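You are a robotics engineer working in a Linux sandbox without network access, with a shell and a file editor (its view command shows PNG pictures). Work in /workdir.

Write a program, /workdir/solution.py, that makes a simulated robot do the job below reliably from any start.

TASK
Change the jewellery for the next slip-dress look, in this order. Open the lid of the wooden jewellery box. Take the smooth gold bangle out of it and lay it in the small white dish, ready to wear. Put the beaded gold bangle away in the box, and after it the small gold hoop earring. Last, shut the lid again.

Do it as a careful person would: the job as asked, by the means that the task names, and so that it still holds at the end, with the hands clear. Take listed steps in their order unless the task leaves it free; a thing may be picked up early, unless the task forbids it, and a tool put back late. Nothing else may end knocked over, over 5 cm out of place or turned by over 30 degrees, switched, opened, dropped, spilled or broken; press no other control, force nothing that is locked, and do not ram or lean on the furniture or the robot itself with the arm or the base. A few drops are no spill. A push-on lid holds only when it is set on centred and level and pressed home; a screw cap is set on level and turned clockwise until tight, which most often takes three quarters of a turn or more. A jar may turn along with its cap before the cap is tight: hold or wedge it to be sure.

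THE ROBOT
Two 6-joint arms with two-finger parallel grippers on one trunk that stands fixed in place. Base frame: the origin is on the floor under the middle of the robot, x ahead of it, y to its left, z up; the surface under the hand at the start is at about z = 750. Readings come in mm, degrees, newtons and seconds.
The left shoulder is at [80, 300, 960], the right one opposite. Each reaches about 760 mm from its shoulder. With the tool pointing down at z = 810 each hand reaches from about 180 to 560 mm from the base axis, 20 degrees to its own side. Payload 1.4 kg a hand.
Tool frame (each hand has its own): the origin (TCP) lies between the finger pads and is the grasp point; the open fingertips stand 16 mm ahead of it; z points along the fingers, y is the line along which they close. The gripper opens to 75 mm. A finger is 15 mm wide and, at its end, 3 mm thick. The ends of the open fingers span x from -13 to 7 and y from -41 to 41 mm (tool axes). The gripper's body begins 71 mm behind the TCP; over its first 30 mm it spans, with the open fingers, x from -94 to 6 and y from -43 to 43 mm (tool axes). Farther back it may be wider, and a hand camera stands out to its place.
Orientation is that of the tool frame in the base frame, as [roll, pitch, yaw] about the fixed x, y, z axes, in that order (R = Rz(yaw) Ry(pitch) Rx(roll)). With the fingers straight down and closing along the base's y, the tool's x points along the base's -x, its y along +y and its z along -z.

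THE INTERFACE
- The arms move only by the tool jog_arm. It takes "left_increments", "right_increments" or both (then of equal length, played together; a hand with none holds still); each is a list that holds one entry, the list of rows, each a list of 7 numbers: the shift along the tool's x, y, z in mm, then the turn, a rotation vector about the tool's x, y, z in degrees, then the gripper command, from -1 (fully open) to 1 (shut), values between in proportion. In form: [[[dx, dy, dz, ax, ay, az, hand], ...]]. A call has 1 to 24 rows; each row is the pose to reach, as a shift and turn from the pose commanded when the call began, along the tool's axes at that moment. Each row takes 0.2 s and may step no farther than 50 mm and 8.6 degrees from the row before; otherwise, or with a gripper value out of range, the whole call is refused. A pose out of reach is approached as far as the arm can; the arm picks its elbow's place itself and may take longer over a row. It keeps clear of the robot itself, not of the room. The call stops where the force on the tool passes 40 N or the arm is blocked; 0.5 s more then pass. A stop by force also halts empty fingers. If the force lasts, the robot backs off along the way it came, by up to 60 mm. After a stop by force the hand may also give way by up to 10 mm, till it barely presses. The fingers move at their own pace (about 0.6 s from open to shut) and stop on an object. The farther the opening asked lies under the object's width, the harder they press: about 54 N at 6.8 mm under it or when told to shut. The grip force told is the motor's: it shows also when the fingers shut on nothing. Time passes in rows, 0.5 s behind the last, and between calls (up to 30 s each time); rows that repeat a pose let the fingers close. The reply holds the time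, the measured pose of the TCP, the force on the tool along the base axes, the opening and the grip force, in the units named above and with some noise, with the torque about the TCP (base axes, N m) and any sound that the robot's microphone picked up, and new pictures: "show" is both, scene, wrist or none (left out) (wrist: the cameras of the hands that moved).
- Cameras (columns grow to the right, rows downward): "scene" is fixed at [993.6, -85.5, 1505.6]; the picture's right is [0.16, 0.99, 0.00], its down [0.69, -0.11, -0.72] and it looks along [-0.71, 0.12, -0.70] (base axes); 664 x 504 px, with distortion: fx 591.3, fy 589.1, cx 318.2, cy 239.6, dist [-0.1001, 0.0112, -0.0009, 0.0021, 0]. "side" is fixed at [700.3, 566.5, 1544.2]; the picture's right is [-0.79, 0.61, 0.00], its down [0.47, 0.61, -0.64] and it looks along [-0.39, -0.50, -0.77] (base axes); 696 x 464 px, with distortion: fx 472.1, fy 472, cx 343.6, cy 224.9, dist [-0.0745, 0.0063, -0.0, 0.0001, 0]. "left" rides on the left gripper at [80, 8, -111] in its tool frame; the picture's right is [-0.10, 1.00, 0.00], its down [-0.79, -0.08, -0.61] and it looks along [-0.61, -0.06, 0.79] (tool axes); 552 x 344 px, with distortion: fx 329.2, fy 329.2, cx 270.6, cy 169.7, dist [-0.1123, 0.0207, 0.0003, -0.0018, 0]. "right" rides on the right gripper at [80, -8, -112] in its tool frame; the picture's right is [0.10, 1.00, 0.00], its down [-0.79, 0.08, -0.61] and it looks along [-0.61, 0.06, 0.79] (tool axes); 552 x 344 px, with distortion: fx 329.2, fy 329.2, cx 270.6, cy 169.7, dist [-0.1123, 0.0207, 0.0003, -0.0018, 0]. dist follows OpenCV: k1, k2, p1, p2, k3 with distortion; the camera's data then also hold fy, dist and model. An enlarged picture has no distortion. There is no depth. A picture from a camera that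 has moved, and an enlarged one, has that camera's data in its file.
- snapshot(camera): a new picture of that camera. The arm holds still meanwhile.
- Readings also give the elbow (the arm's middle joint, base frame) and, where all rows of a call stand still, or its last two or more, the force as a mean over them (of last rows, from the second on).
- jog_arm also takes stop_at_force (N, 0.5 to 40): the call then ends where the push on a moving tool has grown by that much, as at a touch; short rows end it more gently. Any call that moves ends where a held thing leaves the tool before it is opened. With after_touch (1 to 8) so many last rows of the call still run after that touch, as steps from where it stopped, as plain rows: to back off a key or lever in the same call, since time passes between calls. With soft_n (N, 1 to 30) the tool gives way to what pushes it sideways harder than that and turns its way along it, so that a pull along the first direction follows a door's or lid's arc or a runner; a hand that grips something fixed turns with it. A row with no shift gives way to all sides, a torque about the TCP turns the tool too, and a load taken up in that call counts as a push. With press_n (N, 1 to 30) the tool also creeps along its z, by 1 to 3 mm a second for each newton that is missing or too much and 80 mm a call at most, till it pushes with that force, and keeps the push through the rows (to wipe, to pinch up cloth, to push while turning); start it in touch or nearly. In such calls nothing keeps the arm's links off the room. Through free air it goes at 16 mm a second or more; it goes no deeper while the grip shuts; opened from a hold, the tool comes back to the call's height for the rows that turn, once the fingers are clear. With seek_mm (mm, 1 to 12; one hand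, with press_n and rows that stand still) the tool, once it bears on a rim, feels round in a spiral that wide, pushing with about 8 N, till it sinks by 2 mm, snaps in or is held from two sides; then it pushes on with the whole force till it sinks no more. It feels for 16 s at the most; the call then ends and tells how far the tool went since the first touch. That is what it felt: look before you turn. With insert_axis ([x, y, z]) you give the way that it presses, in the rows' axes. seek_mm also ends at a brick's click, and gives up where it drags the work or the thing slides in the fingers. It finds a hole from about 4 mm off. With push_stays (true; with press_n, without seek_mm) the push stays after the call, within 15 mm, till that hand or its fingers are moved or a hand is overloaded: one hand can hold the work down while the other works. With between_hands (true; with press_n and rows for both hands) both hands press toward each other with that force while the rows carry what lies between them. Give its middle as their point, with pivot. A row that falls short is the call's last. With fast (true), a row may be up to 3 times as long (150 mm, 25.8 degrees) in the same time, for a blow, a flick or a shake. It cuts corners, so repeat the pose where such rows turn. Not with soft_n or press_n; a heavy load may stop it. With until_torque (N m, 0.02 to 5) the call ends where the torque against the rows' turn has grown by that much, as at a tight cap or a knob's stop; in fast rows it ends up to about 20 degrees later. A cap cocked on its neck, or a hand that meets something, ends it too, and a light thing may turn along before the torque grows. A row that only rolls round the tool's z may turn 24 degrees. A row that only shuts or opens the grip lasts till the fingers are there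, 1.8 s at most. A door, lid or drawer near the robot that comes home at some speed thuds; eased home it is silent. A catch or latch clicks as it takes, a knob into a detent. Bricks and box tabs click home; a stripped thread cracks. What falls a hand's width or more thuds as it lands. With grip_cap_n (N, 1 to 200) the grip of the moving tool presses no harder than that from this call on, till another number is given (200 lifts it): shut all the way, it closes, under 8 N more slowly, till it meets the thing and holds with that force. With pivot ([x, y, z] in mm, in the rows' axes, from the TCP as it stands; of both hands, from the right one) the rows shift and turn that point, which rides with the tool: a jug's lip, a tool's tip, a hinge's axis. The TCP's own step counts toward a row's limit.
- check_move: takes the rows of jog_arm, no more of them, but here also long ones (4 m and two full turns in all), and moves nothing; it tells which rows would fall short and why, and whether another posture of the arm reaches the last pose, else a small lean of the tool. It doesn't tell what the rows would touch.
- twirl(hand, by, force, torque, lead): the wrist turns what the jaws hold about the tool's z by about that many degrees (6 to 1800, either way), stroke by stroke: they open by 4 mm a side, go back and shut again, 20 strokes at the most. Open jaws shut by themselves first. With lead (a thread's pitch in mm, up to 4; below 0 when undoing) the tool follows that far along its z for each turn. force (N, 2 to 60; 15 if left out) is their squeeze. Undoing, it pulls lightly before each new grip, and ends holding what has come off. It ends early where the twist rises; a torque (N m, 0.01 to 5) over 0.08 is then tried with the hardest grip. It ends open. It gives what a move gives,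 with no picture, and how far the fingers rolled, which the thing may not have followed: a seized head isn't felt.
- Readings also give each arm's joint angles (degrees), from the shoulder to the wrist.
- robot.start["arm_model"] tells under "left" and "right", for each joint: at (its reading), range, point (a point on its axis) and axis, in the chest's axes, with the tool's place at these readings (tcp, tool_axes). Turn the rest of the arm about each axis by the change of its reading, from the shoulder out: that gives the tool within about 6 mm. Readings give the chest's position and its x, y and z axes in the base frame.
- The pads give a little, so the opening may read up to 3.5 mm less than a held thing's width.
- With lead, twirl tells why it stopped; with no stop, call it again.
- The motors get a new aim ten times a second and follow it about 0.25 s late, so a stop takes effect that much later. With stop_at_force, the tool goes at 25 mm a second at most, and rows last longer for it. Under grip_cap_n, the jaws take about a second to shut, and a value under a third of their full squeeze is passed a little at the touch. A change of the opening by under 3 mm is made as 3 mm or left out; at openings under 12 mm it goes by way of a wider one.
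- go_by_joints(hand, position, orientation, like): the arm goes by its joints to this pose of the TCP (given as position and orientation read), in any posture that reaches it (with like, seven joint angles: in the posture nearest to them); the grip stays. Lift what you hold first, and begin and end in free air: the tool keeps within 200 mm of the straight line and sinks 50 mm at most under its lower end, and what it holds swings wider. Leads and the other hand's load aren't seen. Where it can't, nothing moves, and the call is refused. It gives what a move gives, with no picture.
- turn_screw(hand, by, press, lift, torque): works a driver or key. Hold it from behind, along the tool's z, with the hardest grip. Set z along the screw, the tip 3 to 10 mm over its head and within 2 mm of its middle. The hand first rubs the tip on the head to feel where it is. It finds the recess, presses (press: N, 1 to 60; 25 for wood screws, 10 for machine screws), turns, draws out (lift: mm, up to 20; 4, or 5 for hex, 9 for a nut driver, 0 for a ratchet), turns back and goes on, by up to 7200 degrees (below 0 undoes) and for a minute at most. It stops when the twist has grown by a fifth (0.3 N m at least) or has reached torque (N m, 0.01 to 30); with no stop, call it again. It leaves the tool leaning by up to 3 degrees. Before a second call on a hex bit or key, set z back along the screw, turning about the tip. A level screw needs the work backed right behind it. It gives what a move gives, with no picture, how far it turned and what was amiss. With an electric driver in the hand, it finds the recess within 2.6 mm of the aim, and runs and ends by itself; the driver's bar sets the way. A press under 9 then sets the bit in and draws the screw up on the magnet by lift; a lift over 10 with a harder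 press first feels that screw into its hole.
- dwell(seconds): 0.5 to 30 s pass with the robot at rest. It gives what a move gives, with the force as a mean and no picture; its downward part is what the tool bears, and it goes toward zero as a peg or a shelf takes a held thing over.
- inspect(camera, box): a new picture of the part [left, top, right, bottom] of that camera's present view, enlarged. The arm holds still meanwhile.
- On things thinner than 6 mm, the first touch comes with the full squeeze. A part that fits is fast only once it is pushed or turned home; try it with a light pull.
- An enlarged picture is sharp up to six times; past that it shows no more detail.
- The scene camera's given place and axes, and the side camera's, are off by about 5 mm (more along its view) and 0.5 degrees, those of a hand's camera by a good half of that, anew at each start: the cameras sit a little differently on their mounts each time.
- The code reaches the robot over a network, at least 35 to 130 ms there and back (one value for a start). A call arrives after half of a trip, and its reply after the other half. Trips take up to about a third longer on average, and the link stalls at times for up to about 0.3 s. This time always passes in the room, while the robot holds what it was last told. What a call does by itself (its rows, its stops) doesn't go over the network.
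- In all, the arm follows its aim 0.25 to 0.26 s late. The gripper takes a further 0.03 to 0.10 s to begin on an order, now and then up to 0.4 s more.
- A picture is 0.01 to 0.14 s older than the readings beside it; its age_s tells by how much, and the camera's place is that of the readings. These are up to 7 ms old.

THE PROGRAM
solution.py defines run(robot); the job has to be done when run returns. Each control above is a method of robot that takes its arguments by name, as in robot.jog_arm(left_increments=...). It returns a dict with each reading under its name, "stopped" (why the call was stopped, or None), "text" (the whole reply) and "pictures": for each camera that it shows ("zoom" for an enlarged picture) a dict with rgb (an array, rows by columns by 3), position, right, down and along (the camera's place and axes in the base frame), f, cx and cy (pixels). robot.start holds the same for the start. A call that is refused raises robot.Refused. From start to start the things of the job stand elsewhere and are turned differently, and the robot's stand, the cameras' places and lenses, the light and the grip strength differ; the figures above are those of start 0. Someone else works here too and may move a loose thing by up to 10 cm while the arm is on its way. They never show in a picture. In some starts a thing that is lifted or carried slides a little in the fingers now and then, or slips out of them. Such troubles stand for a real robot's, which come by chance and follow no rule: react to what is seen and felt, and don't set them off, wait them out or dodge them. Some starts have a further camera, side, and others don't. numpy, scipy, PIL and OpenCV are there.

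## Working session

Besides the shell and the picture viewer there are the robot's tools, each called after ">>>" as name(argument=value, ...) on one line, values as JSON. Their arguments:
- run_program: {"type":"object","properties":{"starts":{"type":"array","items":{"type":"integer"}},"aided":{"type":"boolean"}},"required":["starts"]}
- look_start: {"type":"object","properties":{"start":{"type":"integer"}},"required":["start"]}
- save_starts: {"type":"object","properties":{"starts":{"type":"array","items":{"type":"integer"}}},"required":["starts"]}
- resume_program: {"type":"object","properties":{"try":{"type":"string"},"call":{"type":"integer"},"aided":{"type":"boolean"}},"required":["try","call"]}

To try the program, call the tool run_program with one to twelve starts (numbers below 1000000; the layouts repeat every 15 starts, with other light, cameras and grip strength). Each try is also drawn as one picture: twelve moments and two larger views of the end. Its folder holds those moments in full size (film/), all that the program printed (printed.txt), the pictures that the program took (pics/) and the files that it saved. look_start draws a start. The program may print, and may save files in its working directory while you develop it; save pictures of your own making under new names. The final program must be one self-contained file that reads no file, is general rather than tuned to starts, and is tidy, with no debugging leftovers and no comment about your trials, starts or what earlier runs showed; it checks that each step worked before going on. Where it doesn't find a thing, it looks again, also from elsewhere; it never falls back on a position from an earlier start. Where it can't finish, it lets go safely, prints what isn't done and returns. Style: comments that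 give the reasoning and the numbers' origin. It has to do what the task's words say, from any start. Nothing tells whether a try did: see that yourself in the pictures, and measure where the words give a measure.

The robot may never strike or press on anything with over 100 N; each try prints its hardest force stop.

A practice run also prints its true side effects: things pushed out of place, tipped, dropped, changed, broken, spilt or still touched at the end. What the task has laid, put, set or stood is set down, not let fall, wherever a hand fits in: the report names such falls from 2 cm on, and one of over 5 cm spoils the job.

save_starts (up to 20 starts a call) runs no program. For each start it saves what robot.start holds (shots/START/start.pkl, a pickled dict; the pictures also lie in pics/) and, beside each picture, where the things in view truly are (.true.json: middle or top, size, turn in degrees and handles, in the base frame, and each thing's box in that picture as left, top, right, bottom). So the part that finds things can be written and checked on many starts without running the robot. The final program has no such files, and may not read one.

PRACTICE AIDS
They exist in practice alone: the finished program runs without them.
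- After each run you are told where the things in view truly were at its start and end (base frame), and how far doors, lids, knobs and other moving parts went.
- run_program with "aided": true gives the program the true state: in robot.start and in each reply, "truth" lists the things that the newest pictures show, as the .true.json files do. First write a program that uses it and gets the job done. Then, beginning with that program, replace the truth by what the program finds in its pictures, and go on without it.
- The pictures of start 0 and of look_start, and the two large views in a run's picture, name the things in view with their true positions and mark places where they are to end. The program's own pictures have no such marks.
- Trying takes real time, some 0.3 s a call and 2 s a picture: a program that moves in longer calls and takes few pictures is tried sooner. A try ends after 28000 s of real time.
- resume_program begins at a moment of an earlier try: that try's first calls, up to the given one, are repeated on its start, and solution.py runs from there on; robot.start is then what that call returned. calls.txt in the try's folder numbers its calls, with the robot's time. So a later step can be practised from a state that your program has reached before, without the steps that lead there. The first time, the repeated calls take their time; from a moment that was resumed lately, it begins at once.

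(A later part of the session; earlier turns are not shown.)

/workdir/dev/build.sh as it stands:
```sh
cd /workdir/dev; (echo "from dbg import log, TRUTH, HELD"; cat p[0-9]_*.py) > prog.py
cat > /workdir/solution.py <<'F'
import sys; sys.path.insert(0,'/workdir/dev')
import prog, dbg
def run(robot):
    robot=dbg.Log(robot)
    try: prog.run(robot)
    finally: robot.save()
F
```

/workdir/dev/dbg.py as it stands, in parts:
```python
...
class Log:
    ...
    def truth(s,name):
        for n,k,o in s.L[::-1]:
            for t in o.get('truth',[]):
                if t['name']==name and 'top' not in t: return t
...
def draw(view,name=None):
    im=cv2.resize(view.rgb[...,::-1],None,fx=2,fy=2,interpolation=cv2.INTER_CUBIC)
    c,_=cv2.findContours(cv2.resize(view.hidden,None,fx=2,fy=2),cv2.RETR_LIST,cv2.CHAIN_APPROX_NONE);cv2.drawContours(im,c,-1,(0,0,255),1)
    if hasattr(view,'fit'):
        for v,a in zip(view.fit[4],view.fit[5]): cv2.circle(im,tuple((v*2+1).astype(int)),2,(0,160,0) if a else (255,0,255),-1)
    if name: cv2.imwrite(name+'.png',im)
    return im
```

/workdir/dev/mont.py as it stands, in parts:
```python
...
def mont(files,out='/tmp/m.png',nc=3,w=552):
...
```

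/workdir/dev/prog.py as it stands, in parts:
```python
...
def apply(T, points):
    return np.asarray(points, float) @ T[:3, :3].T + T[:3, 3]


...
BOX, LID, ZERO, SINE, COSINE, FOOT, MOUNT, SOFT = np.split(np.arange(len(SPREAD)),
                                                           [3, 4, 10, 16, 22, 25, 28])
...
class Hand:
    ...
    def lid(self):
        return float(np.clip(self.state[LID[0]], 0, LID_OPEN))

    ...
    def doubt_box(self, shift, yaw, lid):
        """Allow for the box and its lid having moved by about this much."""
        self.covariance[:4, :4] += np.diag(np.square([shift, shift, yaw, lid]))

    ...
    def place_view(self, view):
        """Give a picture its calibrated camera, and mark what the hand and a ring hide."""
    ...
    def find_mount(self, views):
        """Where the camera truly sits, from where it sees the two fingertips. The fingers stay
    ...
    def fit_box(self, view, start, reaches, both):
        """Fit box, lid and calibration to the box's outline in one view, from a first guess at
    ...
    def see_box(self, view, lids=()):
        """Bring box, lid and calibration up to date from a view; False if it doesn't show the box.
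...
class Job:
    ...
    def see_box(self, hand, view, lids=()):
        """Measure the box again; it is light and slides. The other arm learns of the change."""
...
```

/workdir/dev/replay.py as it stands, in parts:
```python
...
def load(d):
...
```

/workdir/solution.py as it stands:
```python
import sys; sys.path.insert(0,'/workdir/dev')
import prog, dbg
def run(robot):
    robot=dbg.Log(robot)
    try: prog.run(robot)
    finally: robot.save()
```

View /workdir/runs/022_start307/film.png

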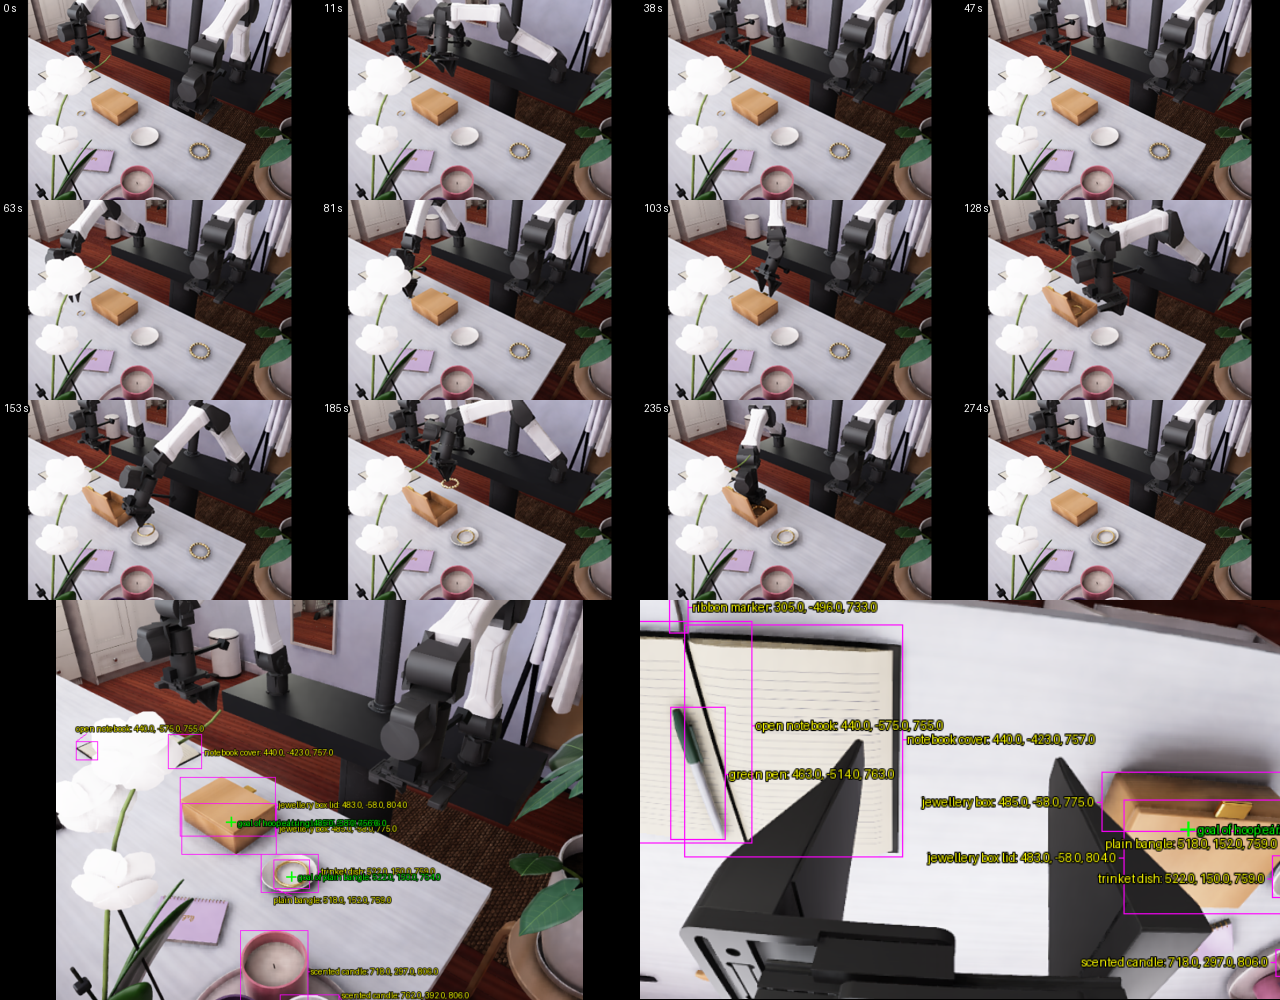

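```bash
cd /workdir/dev; cat > p0_doc.py <<'F'
"""Change the jewellery: open the box, lay the smooth bangle in the dish, put the beaded bangle and
then the earring in the box, and shut the lid.

Everything is found in pictures by its outline; only sizes are given, in mm. The arms' readings are
too coarse for an earring, so each arm first calibrates itself on the shut box, and a hand only
takes what its own camera has just seen. Every step ends with a look at its result, and is done
again if something has slipped or been moved.
"""

F
cat > final.sh <<'F'
cd /workdir/dev; cat p[0-9]_*.py | grep -v '# DEV$' > /workdir/solution.py
python -m py_compile /workdir/solution.py && wc -l /workdir/solution.py && awk 'length>100{print FILENAME": "FNR": "length}' /workdir/solution.py
F
sh final.sh; grep -n "log(\|TRUTH\|HELD" ../solution.py
```

```text
1458 /workdir/solution.py
/workdir/solution.py: 386: 104
/workdir/solution.py: 476: 101
/workdir/solution.py: 503: 101
/workdir/solution.py: 565: 102
/workdir/solution.py: 713: 103
/workdir/solution.py: 1192: 102
/workdir/solution.py: 1304: 102
395:    light = 100 * np.log(read_at(view, view.rgb.mean(-1) + 20, circles))
409:    grid, light = flatten(view, 100 * np.log(a.mean(-1)), plane, size, step)  # in per cent
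427:    a = 100 * np.log(cv2.GaussianBlur(view.rgb, (0, 0), 1.2).astype(np.float32) + 20)  # per cent
```

>>> run_program(starts=[31,47,63,79,95,111])

```text
start 31: the program ran to its end; ended at 242 s after 145 calls; force stops 0; side effects: none; picture: runs/023_start31/film.png
truly, at the start (base frame, mm): jewellery box lid middle [479.0, -60.0, 804.0], turned to -0.0 degrees (shut 0.0, open 105.0); trinket dish top [393.0, 125.0, 754.0], turned 92.0 degrees; beaded bangle middle [519.0, 329.0, 755.0], turned -58.0 degrees; hoop earring middle [446.0, -227.0, 752.0], turned 173.0 degrees; notebook cover middle [440.0, -423.0, 757.0], turned to 0.0 degrees (shut 178.0, open 0.0); trinket dish middle [393.0, 125.0, 759.0], turned 92.0 degrees; green pen middle [463.0, -514.0, 763.0], turned -1.0 degrees; jewellery box middle [480.0, -60.0, 775.0], turned 0.0 degrees; open notebook middle [440.0, -575.0, 755.0], turned 0.0 degrees; scented candle middle [718.0, 297.0, 806.0], turned -40.0 degrees; soft leather tie belt middle [757.0, -362.0, 768.0], its own corners [[744.0, -378.0, 779.0], [769.0, -347.0, 776.0], [762.0, -343.0, 754.0], [737.0, -373.0, 754.0]], 8% lying open; scented candle middle [762.0, 392.0, 806.0], turned 0.0 degrees; round tray middle [775.0, 338.0, 757.0], turned 0.0 degrees; spiral notepad middle [713.0, 84.0, 754.0], turned -55.0 degrees; scented candle middle [815.0, 318.0, 800.0], turned -75.0 degrees
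truly, at the end (base frame, mm): jewellery box lid middle [480.0, -59.0, 804.0], turned to -0.0 degrees (shut 0.0, open 105.0); plain bangle middle [396.0, 125.0, 759.0], turned -47.0 degrees; trinket dish top [394.0, 126.0, 754.0], turned 93.0 degrees; beaded bangle middle [474.0, -37.0, 761.0], turned -76.0 degrees; jewellery box top [481.0, -59.0, 756.0], turned 0.0 degrees; hoop earring middle [473.0, -98.0, 758.0], turned -113.0 degrees; notebook cover middle [440.0, -423.0, 757.0], turned to 0.0 degrees (shut 178.0, open 0.0); trinket dish middle [394.0, 126.0, 759.0], turned 93.0 degrees; green pen middle [463.0, -514.0, 763.0], turned -1.0 degrees; jewellery box middle [481.0, -59.0, 775.0], turned 0.0 degrees; open notebook middle [440.0, -575.0, 755.0], turned 0.0 degrees; scented candle middle [718.0, 297.0, 806.0], turned -40.0 degrees; soft leather tie belt middle [757.0, -362.0, 768.0], its own corners [[744.0, -378.0, 779.0], [769.0, -347.0, 776.0], [762.0, -343.0, 754.0], [737.0, -373.0, 754.0]], 8% lying open
truly, parts that move: jewellery box lid turns from 0 (shut) to 105 (open) degrees: -0 at the start, -0 to 105 on the way, -0 at the end; notebook cover turns from 178 (shut) to 0 (open) degrees: 0 at the start, 0 to 0 on the way, 0 at the end

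start 47: the program ran to its end; ended at 231 s after 138 calls; force stops 0; side effects: none; picture: runs/023_start47/film.png
truly, at the start (base frame, mm): jewellery box lid middle [429.0, -110.0, 804.0], turned to -0.0 degrees (shut 0.0, open 105.0); trinket dish top [329.0, 82.0, 754.0], turned -177.0 degrees; beaded bangle middle [343.0, 245.0, 755.0], turned 122.0 degrees; hoop earring middle [282.0, -322.0, 752.0], turned 89.0 degrees; notebook cover middle [390.0, -473.0, 757.0], turned to 0.0 degrees (shut 178.0, open 0.0); jewellery box middle [430.0, -110.0, 775.0], turned 0.0 degrees; trinket dish middle [329.0, 82.0, 759.0], turned -177.0 degrees; green pen middle [413.0, -564.0, 763.0], turned -1.0 degrees; scented candle middle [668.0, 247.0, 806.0], turned -40.0 degrees; ribbon marker middle [255.0, -546.0, 733.0]; scented candle middle [712.0, 342.0, 806.0], turned 0.0 degrees; open notebook middle [390.0, -625.0, 755.0], turned 0.0 degrees; soft leather tie belt middle [707.0, -412.0, 768.0], its own corners [[694.0, -428.0, 779.0], [719.0, -397.0, 776.0], [712.0, -393.0, 754.0], [687.0, -423.0, 754.0]], 8% lying open; round tray middle [725.0, 288.0, 757.0], turned 0.0 degrees; scented candle middle [765.0, 268.0, 800.0], turned -75.0 degrees; spiral notepad middle [663.0, 34.0, 754.0], turned -55.0 degrees
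truly, at the end (base frame, mm): jewellery box lid middle [430.0, -108.0, 804.0], turned to -0.0 degrees (shut 0.0, open 105.0); plain bangle middle [329.0, 87.0, 759.0], turned -44.0 degrees; trinket dish top [331.0, 85.0, 754.0], turned -177.0 degrees; beaded bangle middle [427.0, -86.0, 761.0], turned 131.0 degrees; jewellery box top [431.0, -108.0, 756.0], turned 1.0 degrees; hoop earring middle [422.0, -154.0, 758.0], turned -161.0 degrees; notebook cover middle [390.0, -473.0, 757.0], turned to 0.0 degrees (shut 178.0, open 0.0); jewellery box middle [431.0, -108.0, 775.0], turned 1.0 degrees; trinket dish middle [331.0, 85.0, 759.0], turned -177.0 degrees; green pen middle [413.0, -564.0, 763.0], turned -1.0 degrees; ribbon marker middle [255.0, -546.0, 733.0]; open notebook middle [390.0, -625.0, 755.0], turned 0.0 degrees; scented candle middle [668.0, 247.0, 806.0], turned -40.0 degrees; scented candle middle [712.0, 342.0, 806.0], turned 0.0 degrees; soft leather tie belt middle [707.0, -412.0, 768.0], its own corners [[694.0, -428.0, 779.0], [719.0, -397.0, 776.0], [712.0, -393.0, 754.0], [687.0, -423.0, 754.0]], 8% lying open; round tray middle [725.0, 288.0, 757.0], turned 0.0 degrees
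truly, parts that move: jewellery box lid turns from 0 (shut) to 105 (open) degrees: -0 at the start, -0 to 105 on the way, -0 at the end; notebook cover turns from 178 (shut) to 0 (open) degrees: 0 at the start, 0 to 0 on the way, 0 at the end

start 63: the program ran to its end; ended at 230 s after 140 calls; force stops 0; side effects: none; picture: runs/023_start63/film.png
truly, at the start (base frame, mm): jewellery box lid middle [479.0, -10.0, 804.0], turned to -0.0 degrees (shut 0.0, open 105.0); trinket dish top [439.0, 145.0, 754.0], turned 4.0 degrees; beaded bangle middle [410.0, 299.0, 755.0], turned 33.0 degrees; hoop earring middle [387.0, -201.0, 752.0], turned -95.0 degrees; notebook cover middle [440.0, -373.0, 757.0], turned to 0.0 degrees (shut 178.0, open 0.0); trinket dish middle [439.0, 145.0, 759.0], turned 4.0 degrees; green pen middle [463.0, -464.0, 763.0], turned -1.0 degrees; ribbon marker middle [305.0, -446.0, 733.0]; open notebook middle [440.0, -525.0, 755.0], turned 0.0 degrees; jewellery box middle [480.0, -10.0, 775.0], turned 0.0 degrees; scented candle middle [718.0, 347.0, 806.0], turned -40.0 degrees; soft leather tie belt middle [757.0, -312.0, 768.0], its own corners [[744.0, -328.0, 779.0], [769.0, -297.0, 776.0], [762.0, -293.0, 754.0], [737.0, -323.0, 754.0]], 8% lying open; spiral notepad middle [713.0, 134.0, 754.0], turned -55.0 degrees; scented candle middle [762.0, 442.0, 806.0], turned 0.0 degrees; round tray middle [775.0, 388.0, 757.0], turned 0.0 degrees; scented candle middle [815.0, 368.0, 800.0], turned -75.0 degrees
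truly, at the end (base frame, mm): jewellery box lid middle [476.0, -10.0, 804.0], turned to -0.0 degrees (shut 0.0, open 105.0); plain bangle middle [437.0, 151.0, 759.0], turned -45.0 degrees; trinket dish top [440.0, 147.0, 754.0], turned 3.0 degrees; beaded bangle middle [471.0, 11.0, 761.0], turned 29.0 degrees; jewellery box top [477.0, -10.0, 756.0], turned 0.0 degrees; hoop earring middle [465.0, -52.0, 758.0], turned -114.0 degrees; notebook cover middle [440.0, -373.0, 757.0], turned to 0.0 degrees (shut 178.0, open 0.0); ribbon marker middle [305.0, -446.0, 733.0]; trinket dish middle [440.0, 147.0, 759.0], turned 3.0 degrees; green pen middle [463.0, -464.0, 763.0], turned -1.0 degrees; open notebook middle [440.0, -525.0, 755.0], turned 0.0 degrees; jewellery box middle [477.0, -10.0, 775.0], turned 0.0 degrees; scented candle middle [718.0, 347.0, 806.0], turned -40.0 degrees; spiral notepad middle [713.0, 134.0, 754.0], turned -55.0 degrees; soft leather tie belt middle [757.0, -312.0, 768.0], its own corners [[744.0, -328.0, 779.0], [769.0, -297.0, 776.0], [762.0, -293.0, 754.0], [737.0, -323.0, 754.0]], 8% lying open
truly, parts that move: jewellery box lid turns from 0 (shut) to 105 (open) degrees: -0 at the start, -0 to 105 on the way, -0 at the end; notebook cover turns from 178 (shut) to 0 (open) degrees: 0 at the start, 0 to 0 on the way, 0 at the end

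start 79: the program ran to its end; ended at 237 s after 143 calls; force stops 0; side effects: none; picture: runs/023_start79/film.png
truly, at the start (base frame, mm): jewellery box lid middle [479.0, -60.0, 804.0], turned to -0.0 degrees (shut 0.0, open 105.0); trinket dish top [484.0, 102.0, 754.0], turned 93.0 degrees; beaded bangle middle [451.0, 235.0, 755.0], turned -16.0 degrees; hoop earring middle [375.0, -238.0, 752.0], turned -23.0 degrees; notebook cover middle [440.0, -423.0, 757.0], turned to 0.0 degrees (shut 178.0, open 0.0); trinket dish middle [484.0, 102.0, 759.0], turned 93.0 degrees; green pen middle [463.0, -514.0, 763.0], turned -1.0 degrees; ribbon marker middle [305.0, -496.0, 733.0]; jewellery box middle [480.0, -60.0, 775.0], turned 0.0 degrees; open notebook middle [440.0, -575.0, 755.0], turned 0.0 degrees; scented candle middle [718.0, 297.0, 806.0], turned -40.0 degrees; soft leather tie belt middle [757.0, -362.0, 768.0], its own corners [[744.0, -378.0, 779.0], [769.0, -347.0, 776.0], [762.0, -343.0, 754.0], [737.0, -373.0, 754.0]], 8% lying open; scented candle middle [762.0, 392.0, 806.0], turned 0.0 degrees; round tray middle [775.0, 338.0, 757.0], turned 0.0 degrees; spiral notepad middle [713.0, 84.0, 754.0], turned -55.0 degrees; scented candle middle [815.0, 318.0, 800.0], turned -75.0 degrees
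truly, at the end (base frame, mm): jewellery box lid middle [483.0, -58.0, 804.0], turned to -0.0 degrees (shut 0.0, open 105.0); plain bangle middle [480.0, 106.0, 759.0], turned -3.0 degrees; trinket dish top [484.0, 102.0, 754.0], turned 93.0 degrees; beaded bangle middle [477.0, -35.0, 761.0], turned -17.0 degrees; jewellery box top [484.0, -58.0, 756.0], turned 1.0 degrees; hoop earring middle [484.0, -100.0, 758.0], turned -27.0 degrees; notebook cover middle [440.0, -423.0, 757.0], turned to 0.0 degrees (shut 178.0, open 0.0); ribbon marker middle [305.0, -496.0, 733.0]; green pen middle [463.0, -514.0, 763.0], turned -1.0 degrees; trinket dish middle [484.0, 102.0, 759.0], turned 93.0 degrees; jewellery box middle [484.0, -58.0, 775.0], turned 1.0 degrees; open notebook middle [440.0, -575.0, 755.0], turned 0.0 degrees; scented candle middle [718.0, 297.0, 806.0], turned -40.0 degrees; scented candle middle [762.0, 392.0, 806.0], turned 0.0 degrees; soft leather tie belt middle [757.0, -362.0, 768.0], its own corners [[744.0, -378.0, 779.0], [769.0, -347.0, 776.0], [762.0, -343.0, 754.0], [737.0, -373.0, 754.0]], 8% lying open
truly, parts that move: jewellery box lid turns from 0 (shut) to 105 (open) degrees: -0 at the start, -0 to 105 on the way, -0 at the end; notebook cover turns from 178 (shut) to 0 (open) degrees: 0 at the start, 0 to 0 on the way, 0 at the end
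Trying again: the box has moved

start 95: the program ran to its end; ended at 256 s after 146 calls; force stops 0; side effects: none; picture: runs/023_start95/film.png
truly, at the start (base frame, mm): jewellery box lid middle [479.0, -60.0, 804.0], turned to -0.0 degrees (shut 0.0, open 105.0); trinket dish top [536.0, 148.0, 754.0], turned 34.0 degrees; beaded bangle middle [388.0, 269.0, 755.0], turned 125.0 degrees; hoop earring middle [494.0, -222.0, 752.0], turned 108.0 degrees; notebook cover middle [440.0, -423.0, 757.0], turned to 0.0 degrees (shut 178.0, open 0.0); trinket dish middle [536.0, 148.0, 759.0], turned 34.0 degrees; green pen middle [463.0, -514.0, 763.0], turned -1.0 degrees; ribbon marker middle [305.0, -496.0, 733.0]; jewellery box middle [480.0, -60.0, 775.0], turned 0.0 degrees; open notebook middle [440.0, -575.0, 755.0], turned 0.0 degrees; scented candle middle [718.0, 297.0, 806.0], turned -40.0 degrees; soft leather tie belt middle [757.0, -362.0, 768.0], its own corners [[744.0, -378.0, 779.0], [769.0, -347.0, 776.0], [762.0, -343.0, 754.0], [737.0, -373.0, 754.0]], 8% lying open; scented candle middle [762.0, 392.0, 806.0], turned 0.0 degrees; round tray middle [775.0, 338.0, 757.0], turned 0.0 degrees; spiral notepad middle [713.0, 84.0, 754.0], turned -55.0 degrees; scented candle middle [815.0, 318.0, 800.0], turned -75.0 degrees
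truly, at the end (base frame, mm): jewellery box lid middle [484.0, -60.0, 804.0], turned to -0.0 degrees (shut 0.0, open 105.0); plain bangle middle [532.0, 147.0, 759.0], turned 4.0 degrees; trinket dish top [536.0, 147.0, 754.0], turned 34.0 degrees; beaded bangle middle [480.0, -39.0, 761.0], turned 123.0 degrees; jewellery box top [485.0, -60.0, 756.0], turned 1.0 degrees; hoop earring middle [475.0, -106.0, 758.0], turned -160.0 degrees; notebook cover middle [440.0, -423.0, 757.0], turned to 0.0 degrees (shut 178.0, open 0.0); ribbon marker middle [305.0, -496.0, 733.0]; green pen middle [463.0, -514.0, 763.0], turned -1.0 degrees; trinket dish middle [536.0, 147.0, 759.0], turned 34.0 degrees; jewellery box middle [485.0, -60.0, 775.0], turned 1.0 degrees; open notebook middle [440.0, -575.0, 755.0], turned 0.0 degrees; scented candle middle [718.0, 297.0, 806.0], turned -40.0 degrees
truly, parts that move: jewellery box lid turns from 0 (shut) to 105 (open) degrees: -0 at the start, -0 to 105 on the way, -0 at the end; notebook cover turns from 178 (shut) to 0 (open) degrees: 0 at the start, 0 to 0 on the way, 0 at the end
Trying again: the box has moved

start 111: the program ran to its end; ended at 253 s after 140 calls; force stops 0; side effects: none; picture: runs/023_start111/film.png
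truly, at the start (base frame, mm): jewellery box lid middle [479.0, -60.0, 804.0], turned to -0.0 degrees (shut 0.0, open 105.0); trinket dish top [489.0, 116.0, 754.0], turned -83.0 degrees; beaded bangle middle [419.0, 256.0, 755.0], turned -89.0 degrees; hoop earring middle [515.0, -261.0, 752.0], turned 55.0 degrees; notebook cover middle [440.0, -423.0, 757.0], turned to 0.0 degrees (shut 178.0, open 0.0); trinket dish middle [489.0, 116.0, 759.0], turned -83.0 degrees; green pen middle [463.0, -514.0, 763.0], turned -1.0 degrees; ribbon marker middle [305.0, -496.0, 733.0]; jewellery box middle [480.0, -60.0, 775.0], turned 0.0 degrees; open notebook middle [440.0, -575.0, 755.0], turned 0.0 degrees; scented candle middle [718.0, 297.0, 806.0], turned -40.0 degrees; scented candle middle [762.0, 392.0, 806.0], turned 0.0 degrees; round tray middle [775.0, 338.0, 757.0], turned 0.0 degrees; spiral notepad middle [713.0, 84.0, 754.0], turned -55.0 degrees; scented candle middle [815.0, 318.0, 800.0], turned -75.0 degrees
truly, at the end (base frame, mm): jewellery box lid middle [480.0, -59.0, 804.0], turned to -0.0 degrees (shut 0.0, open 105.0); plain bangle middle [487.0, 119.0, 759.0], turned -44.0 degrees; trinket dish top [489.0, 116.0, 754.0], turned -83.0 degrees; beaded bangle middle [476.0, -37.0, 761.0], turned -90.0 degrees; jewellery box top [481.0, -59.0, 756.0], turned 1.0 degrees; hoop earring middle [472.0, -107.0, 758.0], turned 163.0 degrees; notebook cover middle [440.0, -423.0, 757.0], turned to 0.0 degrees (shut 178.0, open 0.0); ribbon marker middle [305.0, -496.0, 733.0]; green pen middle [463.0, -514.0, 763.0], turned -1.0 degrees; trinket dish middle [489.0, 116.0, 759.0], turned -83.0 degrees; jewellery box middle [481.0, -59.0, 775.0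], turned 1.0 degrees; open notebook middle [440.0, -575.0, 755.0], turned 0.0 degrees; scented candle middle [718.0, 297.0, 806.0], turned -40.0 degrees; soft leather tie belt middle [757.0, -362.0, 768.0], its own corners [[744.0, -378.0, 779.0], [769.0, -347.0, 776.0], [762.0, -343.0, 754.0], [737.0, -373.0, 754.0]], 8% lying open
truly, parts that move: jewellery box lid turns from 0 (shut) to 105 (open) degrees: -0 at the start, -0 to 105 on the way, -0 at the end; notebook cover turns from 178 (shut) to 0 (open) degrees: 0 at the start, 0 to 0 on the way, 0 at the end
```

```bash
cd /workdir; cp solution.py dev/old/solution_v1.py; sh dev/build.sh; sed -n 1,200p runs/023_start79/calls.txt | cut -c1-110 | sed -n '38,62p'; cat dev/replay.py; cat dev/t_tab.py; cat dev/t_grip.py
```

```text
38 55.9 s snapshot
39 57.8 s jog_arm
40 61.1 s jog_arm
41 61.2 s snapshot
42 62.9 s jog_arm
43 66.1 s jog_arm
44 66.2 s snapshot
45 68.4 s jog_arm
46 72.2 s jog_arm
47 77.7 s jog_arm
48 79.5 s jog_arm
49 80.9 s jog_arm
50 82.3 s jog_arm
51 83.7 s jog_arm
52 86.6 s jog_arm
53 86.7 s snapshot
54 89.3 s jog_arm
55 89.4 s snapshot
56 94.2 s jog_arm
57 94.3 s snapshot
58 97.1 s jog_arm
59 97.2 s snapshot
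60 99.9 s jog_arm
61 102.4 s jog_arm
62 102.4 s snapshot
import sys,pickle; sys.path.insert(0,'/workdir/dev')
from prog import *
class Fake:
    def __init__(s,start): s.start=start
    def snapshot(s,camera): return s.o
def load(d):
    L=pickle.load(open(d+'/log.pkl','rb'));r=Fake(L[0][2]);H={s:Hand(r,s) for s in('left','right')};V={'left':[],'right':[]};T={}
    for i,(n,k,o) in enumerate(L):
        for t in o.get('truth',[]):
            if 'top' not in t: T[t['name']]=t
        if 'left_position' in o:
            for h in H.values(): h.note(o)
        if n=='snapshot' and k['camera'] in H:
            r.o=o;v=H[k['camera']].look();v.truth=dict(T);v.call=i;V[k['camera']].append(v)
    return H,V,L
import sys; sys.path.insert(0,'/workdir/dev')
from replay import *
import dbg,glob,re
for d in sorted(glob.glob('runs/01[69]*')):
    H,V,L=load(d)
    lines=open(d+'/log.txt').read().split('\n')
    tabs=[int(l[1:l.index(']')]) for l in lines if '] tab' in l]
    for c in tabs[:1]:
        side='right' if 'right_increments' in L[c][1] else 'left'
        h=H[side];vs=V[side];b=vs[0].truth['jewellery box'];h.state[BOX]=b['centre'][:2]+[0];h.find_mount(vs[:6])
        for v in vs[:6]: h.see_box(h.place_view(v))
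        v=[v for v in vs if v.call<c][-1];h.doubt_box(2,1,2);h.see_box(h.place_view(v))
        out=[]
        for i in list(range(v.call+1,c+1)):
            h.note(L[i][2]);out.append(apply(inv(h.box)@h.pose,PADS)-TAB)
        bx=lambda i:np.array([t for t in L[i][2]['truth'] if t['name']=='jewellery box' and 'top' not in t][0]['centre'])
        print(d[5:],side,*out,bx(c)-bx(c-1),bx(c+2)-bx(c))
import sys; sys.path.insert(0,'/workdir/dev')
from prog import *
import dbg
def run(robot):
    robot=dbg.Log(robot)
    try:
        job=Job(robot); hand=job.hands[1]
        job.hands[0].state[BOX]=hand.state[BOX]=job.find_box(); job.calibrate(hand)
        ring=EARRING
        for rep in range(3):
          for lean in (0,5,10,15,20,28):
            try:
                job.free_hand()
                seer,view=job.find(ring,hand); find=job.known[ring]
                def extra(g): return np.inf if outward(g)@heading(find.yaw)>np.cos(np.radians(75)) else 0
                opts=[job.best_yaw(ring,find.at,Grasp(hand,0,lean,0,s),extra) for s in(-1,1)]
                g,c=min(opts,key=lambda o:o[1])
                if g is None: print(lean,'none');continue
                ok=job.pick(ring,g,view.T[:3,3]); w=hand.opening
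                if ok:
                    T=hand.pose; hand.move(pose([-40,30,30])@T,T,step=22)
                print(lean,round(g.yaw),g.side,ok,w,hand.opening,np.round(HELD(hand,ring)[0],1),HELD(hand,ring)[2])
            except Setback as s: print(lean,'SETBACK',s)
        job.finish()
    finally: robot.save()
```

>>> run_program(starts=[79,95], aided=true)

```text
start 79: the program ran to its end; ended at 236 s after 144 calls; force stops 0; side effects: none; picture: runs/024_start79/film.png
truly, at the start (base frame, mm): jewellery box lid middle [479.0, -60.0, 804.0], turned to -0.0 degrees (shut 0.0, open 105.0); trinket dish top [484.0, 102.0, 754.0], turned 93.0 degrees; beaded bangle middle [451.0, 235.0, 755.0], turned -16.0 degrees; hoop earring middle [375.0, -238.0, 752.0], turned -23.0 degrees; notebook cover middle [440.0, -423.0, 757.0], turned to 0.0 degrees (shut 178.0, open 0.0); trinket dish middle [484.0, 102.0, 759.0], turned 93.0 degrees; green pen middle [463.0, -514.0, 763.0], turned -1.0 degrees; ribbon marker middle [305.0, -496.0, 733.0]; jewellery box middle [480.0, -60.0, 775.0], turned 0.0 degrees; open notebook middle [440.0, -575.0, 755.0], turned 0.0 degrees; scented candle middle [718.0, 297.0, 806.0], turned -40.0 degrees; soft leather tie belt middle [757.0, -362.0, 768.0], its own corners [[744.0, -378.0, 779.0], [769.0, -347.0, 776.0], [762.0, -343.0, 754.0], [737.0, -373.0, 754.0]], 8% lying open; scented candle middle [762.0, 392.0, 806.0], turned 0.0 degrees; round tray middle [775.0, 338.0, 757.0], turned 0.0 degrees; spiral notepad middle [713.0, 84.0, 754.0], turned -55.0 degrees; scented candle middle [815.0, 318.0, 800.0], turned -75.0 degrees
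truly, at the end (base frame, mm): jewellery box lid middle [484.0, -58.0, 804.0], turned to -0.0 degrees (shut 0.0, open 105.0); plain bangle middle [485.0, 105.0, 759.0], turned -46.0 degrees; trinket dish top [487.0, 103.0, 754.0], turned 91.0 degrees; beaded bangle middle [478.0, -34.0, 761.0], turned -17.0 degrees; jewellery box top [485.0, -58.0, 756.0], turned 2.0 degrees; hoop earring middle [483.0, -99.0, 758.0], turned -32.0 degrees; notebook cover middle [440.0, -423.0, 757.0], turned to 0.0 degrees (shut 178.0, open 0.0); ribbon marker middle [305.0, -496.0, 733.0]; green pen middle [463.0, -514.0, 763.0], turned -1.0 degrees; trinket dish middle [487.0, 103.0, 759.0], turned 91.0 degrees; jewellery box middle [485.0, -58.0, 775.0], turned 2.0 degrees; open notebook middle [440.0, -575.0, 755.0], turned 0.0 degrees; scented candle middle [718.0, 297.0, 806.0], turned -40.0 degrees; scented candle middle [762.0, 392.0, 806.0], turned 0.0 degrees; soft leather tie belt middle [757.0, -362.0, 768.0], its own corners [[744.0, -378.0, 779.0], [769.0, -347.0, 776.0], [762.0, -343.0, 754.0], [737.0, -373.0, 754.0]], 8% lying open
truly, parts that move: jewellery box lid turns from 0 (shut) to 105 (open) degrees: -0 at the start, -0 to 105 on the way, -0 at the end; notebook cover turns from 178 (shut) to 0 (open) degrees: 0 at the start, 0 to 0 on the way, 0 at the end
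Trying again: the box has moved

start 95: the program ran to its end; ended at 256 s after 148 calls; force stops 0; side effects: none; picture: runs/024_start95/film.png
truly, at the start (base frame, mm): jewellery box lid middle [479.0, -60.0, 804.0], turned to -0.0 degrees (shut 0.0, open 105.0); trinket dish top [536.0, 148.0, 754.0], turned 34.0 degrees; beaded bangle middle [388.0, 269.0, 755.0], turned 125.0 degrees; hoop earring middle [494.0, -222.0, 752.0], turned 108.0 degrees; notebook cover middle [440.0, -423.0, 757.0], turned to 0.0 degrees (shut 178.0, open 0.0); trinket dish middle [536.0, 148.0, 759.0], turned 34.0 degrees; green pen middle [463.0, -514.0, 763.0], turned -1.0 degrees; ribbon marker middle [305.0, -496.0, 733.0]; jewellery box middle [480.0, -60.0, 775.0], turned 0.0 degrees; open notebook middle [440.0, -575.0, 755.0], turned 0.0 degrees; scented candle middle [718.0, 297.0, 806.0], turned -40.0 degrees; soft leather tie belt middle [757.0, -362.0, 768.0], its own corners [[744.0, -378.0, 779.0], [769.0, -347.0, 776.0], [762.0, -343.0, 754.0], [737.0, -373.0, 754.0]], 8% lying open; scented candle middle [762.0, 392.0, 806.0], turned 0.0 degrees; round tray middle [775.0, 338.0, 757.0], turned 0.0 degrees; spiral notepad middle [713.0, 84.0, 754.0], turned -55.0 degrees; scented candle middle [815.0, 318.0, 800.0], turned -75.0 degrees
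truly, at the end (base frame, mm): jewellery box lid middle [480.0, -61.0, 804.0], turned to -0.0 degrees (shut 0.0, open 105.0); plain bangle middle [533.0, 148.0, 759.0], turned 4.0 degrees; trinket dish top [536.0, 148.0, 754.0], turned 34.0 degrees; beaded bangle middle [477.0, -39.0, 761.0], turned 124.0 degrees; jewellery box top [481.0, -61.0, 756.0], turned 1.0 degrees; hoop earring middle [472.0, -107.0, 758.0], turned -165.0 degrees; notebook cover middle [440.0, -423.0, 757.0], turned to 0.0 degrees (shut 178.0, open 0.0); ribbon marker middle [305.0, -496.0, 733.0]; green pen middle [463.0, -514.0, 763.0], turned -1.0 degrees; trinket dish middle [536.0, 148.0, 759.0], turned 34.0 degrees; jewellery box middle [481.0, -61.0, 775.0], turned 1.0 degrees; open notebook middle [440.0, -575.0, 755.0], turned 0.0 degrees; scented candle middle [718.0, 297.0, 806.0], turned -40.0 degrees; scented candle middle [762.0, 392.0, 806.0], turned 0.0 degrees
truly, parts that move: jewellery box lid turns from 0 (shut) to 105 (open) degrees: -0 at the start, -0 to 105 on the way, -0 at the end; notebook cover turns from 178 (shut) to 0 (open) degrees: 0 at the start, 0 to 0 on the way, 0 at the end
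Trying again: the box has moved
```

```bash
cd /workdir; for s in 79 95; do echo == $s; grep -n -B3 -A6 "SETBACK" runs/024_start$s/log.txt | cut -c1-200; grep "cal " runs/024_start$s/log.txt; done; cat dev/mont.py
```

```text
== 79
11-[34]    match beaded bangle [446.  234.6 755. ] 0.86 1.00 310.0 15.7
12-[34] plan left beaded bangle [('10.3', -10, 10, 0, 1), ('9.9', -10, 15, 0, 1), ('9.5', -10, 20, 0, 1), ('9.8', -10, 25, 0, 1), ('11.1', -10, 30, 0, 1), ('12.9', -10, 35, 0, 1)]
13-[38]    box False [479.4 -57.5   0.9   0. ] [0. 0. 0. 0.] (0.5, 136, 73) -0.0
14:[38] SETBACK the box has moved
15-[41]    box True [480.8 -57.8   1.1  -0. ] [ 1.5 -0.3  0.2 -0. ] (0.8985507246376812, 139, 69) -0.0
16-[44]    box False [480.8 -57.8   1.1  -0. ] [0. 0. 0. 0.] (0.5112781954887218, 133, 70) -0.0
17-[48] tab 29.8 [ 1.9  0.7  1.7 -0.  -0.  -0. ]
18-[50] swung 29.6 [105.2]
19-[55]    box True [485.8 -54.7   2.2 103.9] [ 5.   3.   1.1 -1.3] (0.9411764705882353, 118, 17) 105.0
20-[57]    match d [ 504.  -380.8  767. ] 0.24 0.58 30 False
[13] cal left 6 [-1.4  0.   1. ] [475.7 -61.7  -0.    0.   -0.   -0.6  -1.4   2.1  -0.   -2.1] ['0.95', '0.92', '0.95', '1.00', '0.99', '0.99']
[26] cal right 6 [2.5 0.9 0.4] [479.4 -57.5   0.9   0.   -0.   -1.   -1.5   1.1   0.1  -1.3] ['0.94', '0.90', '0.92', '0.99', '0.95', '0.70']
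== 95
11-[34]    match beaded bangle [384.8 268.6 755. ] 0.87 1.00 10.0 22.0
12-[34] plan left beaded bangle [('10.2', -5, 10, 0, 1), ('9.8', -5, 15, 0, 1), ('9.5', -5, 20, 0, 1), ('9.9', -5, 25, 0, 1), ('11.1', -5, 30, 0, 1), ('12.9', -5, 35, 0, 1)]
13-[38]    box False [489.1 -59.8  -0.1   0. ] [0. 0. 0. 0.] (0.5267175572519084, 131, 68) -0.0
14:[38] SETBACK the box has moved
15-[41]    box True [489.9 -59.6  -0.1  -0.2] [ 0.8  0.1  0.  -0.2] (0.8823529411764706, 134, 68) -0.0
16-[44]    box False [489.9 -59.6  -0.1  -0.2] [0. 0. 0. 0.] (0.5190839694656488, 131, 68) -0.0
17-[48] tab 30.0 [ 2.4  0.4  1.7 -0.  -0.2 -0.3]
18-[50] swung 29.7 [104.4]
19-[55]    box True [491.7 -59.8   0.6 104.3] [ 1.8 -0.1  0.7 -0.1] (0.99, 115, 15) 104.3
20-[57]    match d [ 362.4 -284.8  767. ] 0.04 1.00 165 False
[13] cal left 6 [-1.5  2.2  0.6] [475.2 -64.1  -0.6   0.   -0.   -1.1  -1.1   1.2  -0.5  -0.2] ['0.90', '0.95', '0.95', '1.00', '0.84', '0.96']
[26] cal right 6 [-4.2 -0.2  2.6] [489.1 -59.8  -0.1   0.    0.   -0.8  -1.9  -0.7   0.8   3. ] ['0.96', '0.93', '0.93', '1.00', '0.95', '0.99']
import sys,cv2,numpy as np,os
def mont(files,out='/tmp/m.png',nc=3,w=552):
    ims=[]
    for f in files:
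        im=cv2.imread(f) if isinstance(f,str) else f
        if im.shape[1]!=w: im=cv2.resize(im,(w,int(im.shape[0]*w/im.shape[1])),interpolation=cv2.INTER_AREA if im.shape[1]>w else cv2.INTER_CUBIC)
        if isinstance(f,str): cv2.putText(im,os.path.basename(f)[:-4],(5,15),0,.5,(0,255,0),1)
        ims.append(im)
    rows=[]
    for k in range(0,len(ims),nc):
        r=ims[k:k+nc];H=max(i.shape[0] for i in r)
        r=[np.pad(i,((0,H-i.shape[0]),(0,0),(0,0))) for i in r]+[np.zeros((H,w,3),np.uint8)]*(nc-len(r))
        rows.append(np.hstack(r))
    cv2.imwrite(out,np.vstack(rows))
if __name__=='__main__':
    a=sys.argv[1:];nc=3;w=552
    if a[0].isdigit(): nc=int(a.pop(0))
    if a[0].isdigit(): w=int(a.pop(0))
    mont(a,nc=nc,w=w)
```

```bash
cd /workdir; cat > /tmp/t1.py <<'F'
import sys; sys.path.insert(0,'/workdir/dev')
from replay import *
import dbg; from mont import mont
ims=[]
for d,c in (('runs/024_start79',38),('runs/024_start95',38),('runs/022_start307',64),('runs/022_start24',None)):
    H,V,L=load(d);h=H['right'];vs=V['right'];b=vs[0].truth['jewellery box'];h.state[BOX]=b['centre'][:2]+[0];h.find_mount(vs[:6])
    for v in vs[:6]: h.see_box(h.place_view(v))
    v=[v for v in vs if v.call==c][0] if c else [v for v in vs if 50<v.opening<60][0]
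    h.doubt_box(2,1,2);h.place_view(v);print(h.fit_box(v,h.state[:4],(9,6,4,3,3),0)[0]);ims.append(dbg.draw(v))
mont(ims,nc=2,w=700)
F
python /tmp/t1.py
```

```text
0.5
0.5303030303030303
0.9701492537313433
1.0
```

View /tmp/m.png

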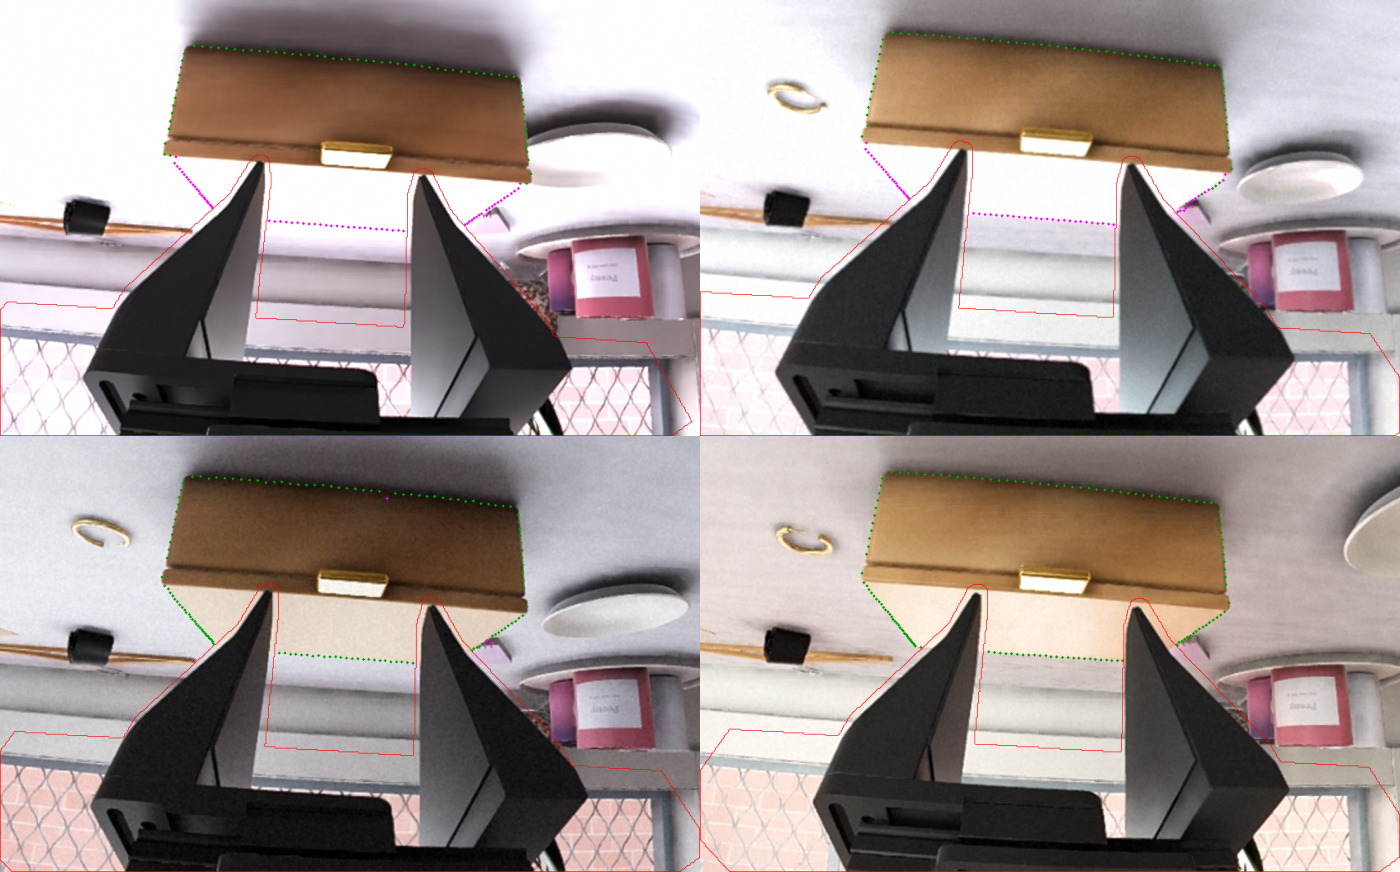

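```bash
cd /workdir; cat > dev/t_slide.py <<'F'
import sys,pickle,glob,numpy as np
from scipy.spatial.transform import Rotation as Ro
np.set_printoptions(precision=0,suppress=True,legacy='1.25')
N=['plain bangle','beaded bangle','hoop earring']
for d in sorted(sum([glob.glob('/workdir/runs/'+a+'*') for a in sys.argv[1:]],[])):
    try: L=pickle.load(open(d+'/log.pkl','rb'))
    except Exception: continue
    last={};out=[]
    for i,(n,k,o) in enumerate(L):
        if n!='jog_arm': continue
        for t in o.get('truth',[]):
            if 'top' in t or t['name'] not in N: continue
            c=np.array(t['centre'])
            for s in('left','right'):
                p=np.array(o[s+'_position']);R=Ro.from_euler('xyz',o[s+'_orientation'],degrees=True)
                if o[s+'_opening']<12.5 and np.linalg.norm(c-p)<70 and c[2]>772:
                    loc=R.inv().apply(c-p);key=(t['name'],s);yaw=(t['yaw']-o[s+'_orientation'][2])
                    if key in last and i-last[key][0]<4:
                        dl=loc-last[key][1];dy=(yaw-last[key][2]+180)%360-180;do=o[s+'_opening']-last[key][3]
                        if np.linalg.norm(dl)>4.5 or abs(do)>0.7: out.append('[%d] %s %s dy %.0f do %.1f'%(i,t['name'][:6],dl,dy,do))
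                    last[key]=(i,loc,yaw,o[s+'_opening'])
    print(d[14:],'; '.join(out))
F
python dev/t_slide.py 016 019 021 022 024
```

```text
016_start11 [53] plain  [-6.  6. -1.] dy -1 do 0.0; [77] beaded [  4. -15.  -0.] dy 1 do 0.0; [114] hoop e [ 7.  3. -2.] dy -1 do 0.0
016_start12 [105] hoop e [-1. -5.  1.] dy -0 do 0.0
016_start2 [108] hoop e [ 4. -8.  1.] dy -0 do 0.0
016_start4 [53] plain  [ 2. -6. -4.] dy -1 do 0.0; [103] hoop e [-0. -5.  1.] dy -0 do 0.0
016_start7 [55] plain  [  0. -12.  -6.] dy 1 do 0.0; [57] plain  [1. 6. 1.] dy 0 do 0.0; [80] beaded [-0. 13.  4.] dy -1 do 0.0; [172] hoop e [1. 6. 1.] dy -1 do -0.3; [175] hoop e [ 5. -0.  2.] dy -1 do 0.0
016_start9 [54] plain  [ 0. -3. -4.] dy -1 do 0.0
019_start101 [62] plain  [-6.  6. -1.] dy -1 do 0.0; [84] beaded [  4. -15.  -1.] dy 0 do 0.0; [86] beaded [ 1.  0. -0.] dy -7 do -1.7; [107] hoop e [5. 3. 1.] dy 0 do 0.0
019_start2033 [66] plain  [-7.  3. -2.] dy -0 do 0.0; [89] beaded [ 2. -9.  0.] dy 1 do 0.0; [112] hoop e [ 8.  5. -2.] dy -1 do 0.0; [113] hoop e [-2.  6. -0.] dy 0 do 0.0
019_start24 [63] plain  [-0. -3. -5.] dy -0 do 0.0; [86] beaded [-1.  6.  3.] dy 0 do 0.0
019_start26 [70] plain  [-4.  6. -2.] dy -0 do 0.0; [93] beaded [  3. -13.  -1.] dy 0 do 0.0
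019_start40417 [91] plain  [ 2. -9. -7.] dy 1 do 0.0; [115] beaded [ 1. 14.  4.] dy -1 do 0.0
019_start555555 [65] plain  [-1. -4. -3.] dy 1 do 0.0
019_start7 [88] plain  [ 1. -9. -8.] dy 0 do 0.0; [110] beaded [ 1. 12.  4.] dy -1 do 0.0
019_start718 [67] plain  [ 1. -4. -4.] dy -0 do 0.0; [89] beaded [-0.  4.  2.] dy 0 do 0.0
021_start40417 [87] plain  [  3. -10.  -8.] dy 0 do 0.0; [110] beaded [-0. 13.  4.] dy -1 do 0.0
022_start123456 [87] beaded [ 3. -3.  3.] dy 0 do 0.0; [115] hoop e [4. 1. 1.] dy -2 do -0.2
022_start18 [62] plain  [ 4. -3. -3.] dy 0 do 0.0; [85] beaded [-2.  3.  4.] dy -8 do -2.4
022_start20 [63] plain  [ 1. -4. -4.] dy -0 do 0.0
022_start24 [89] beaded [-3.  5.  3.] dy 0 do 0.0
022_start26 [62] plain  [-6.  6. -0.] dy -2 do 0.0; [84] beaded [  4. -13.  -1.] dy 1 do 0.0; [106] hoop e [5. 1. 0.] dy -0 do 0.0
022_start28 [87] beaded [-1.  4.  3.] dy -1 do 0.0
022_start307 [89] plain  [ 0. -9. -4.] dy 2 do -0.1; [91] plain  [0. 5. 0.] dy -0 do 0.0; [111] beaded [-0. 13.  4.] dy -1 do -0.2; [135] hoop e [-2. -5.  0.] dy -1 do 0.0
022_start9001 [62] plain  [-7. -2. -1.] dy -2 do 0.0; [84] beaded [ 5. -9.  0.] dy 2 do 0.0; [113] hoop e [11.  3.  2.] dy -0 do 0.0
024_start79 [71] plain  [ 1. -3. -3.] dy -0 do 0.0
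024_start95 [70] plain  [ 2. -6. -4.] dy 0 do 0.0
```

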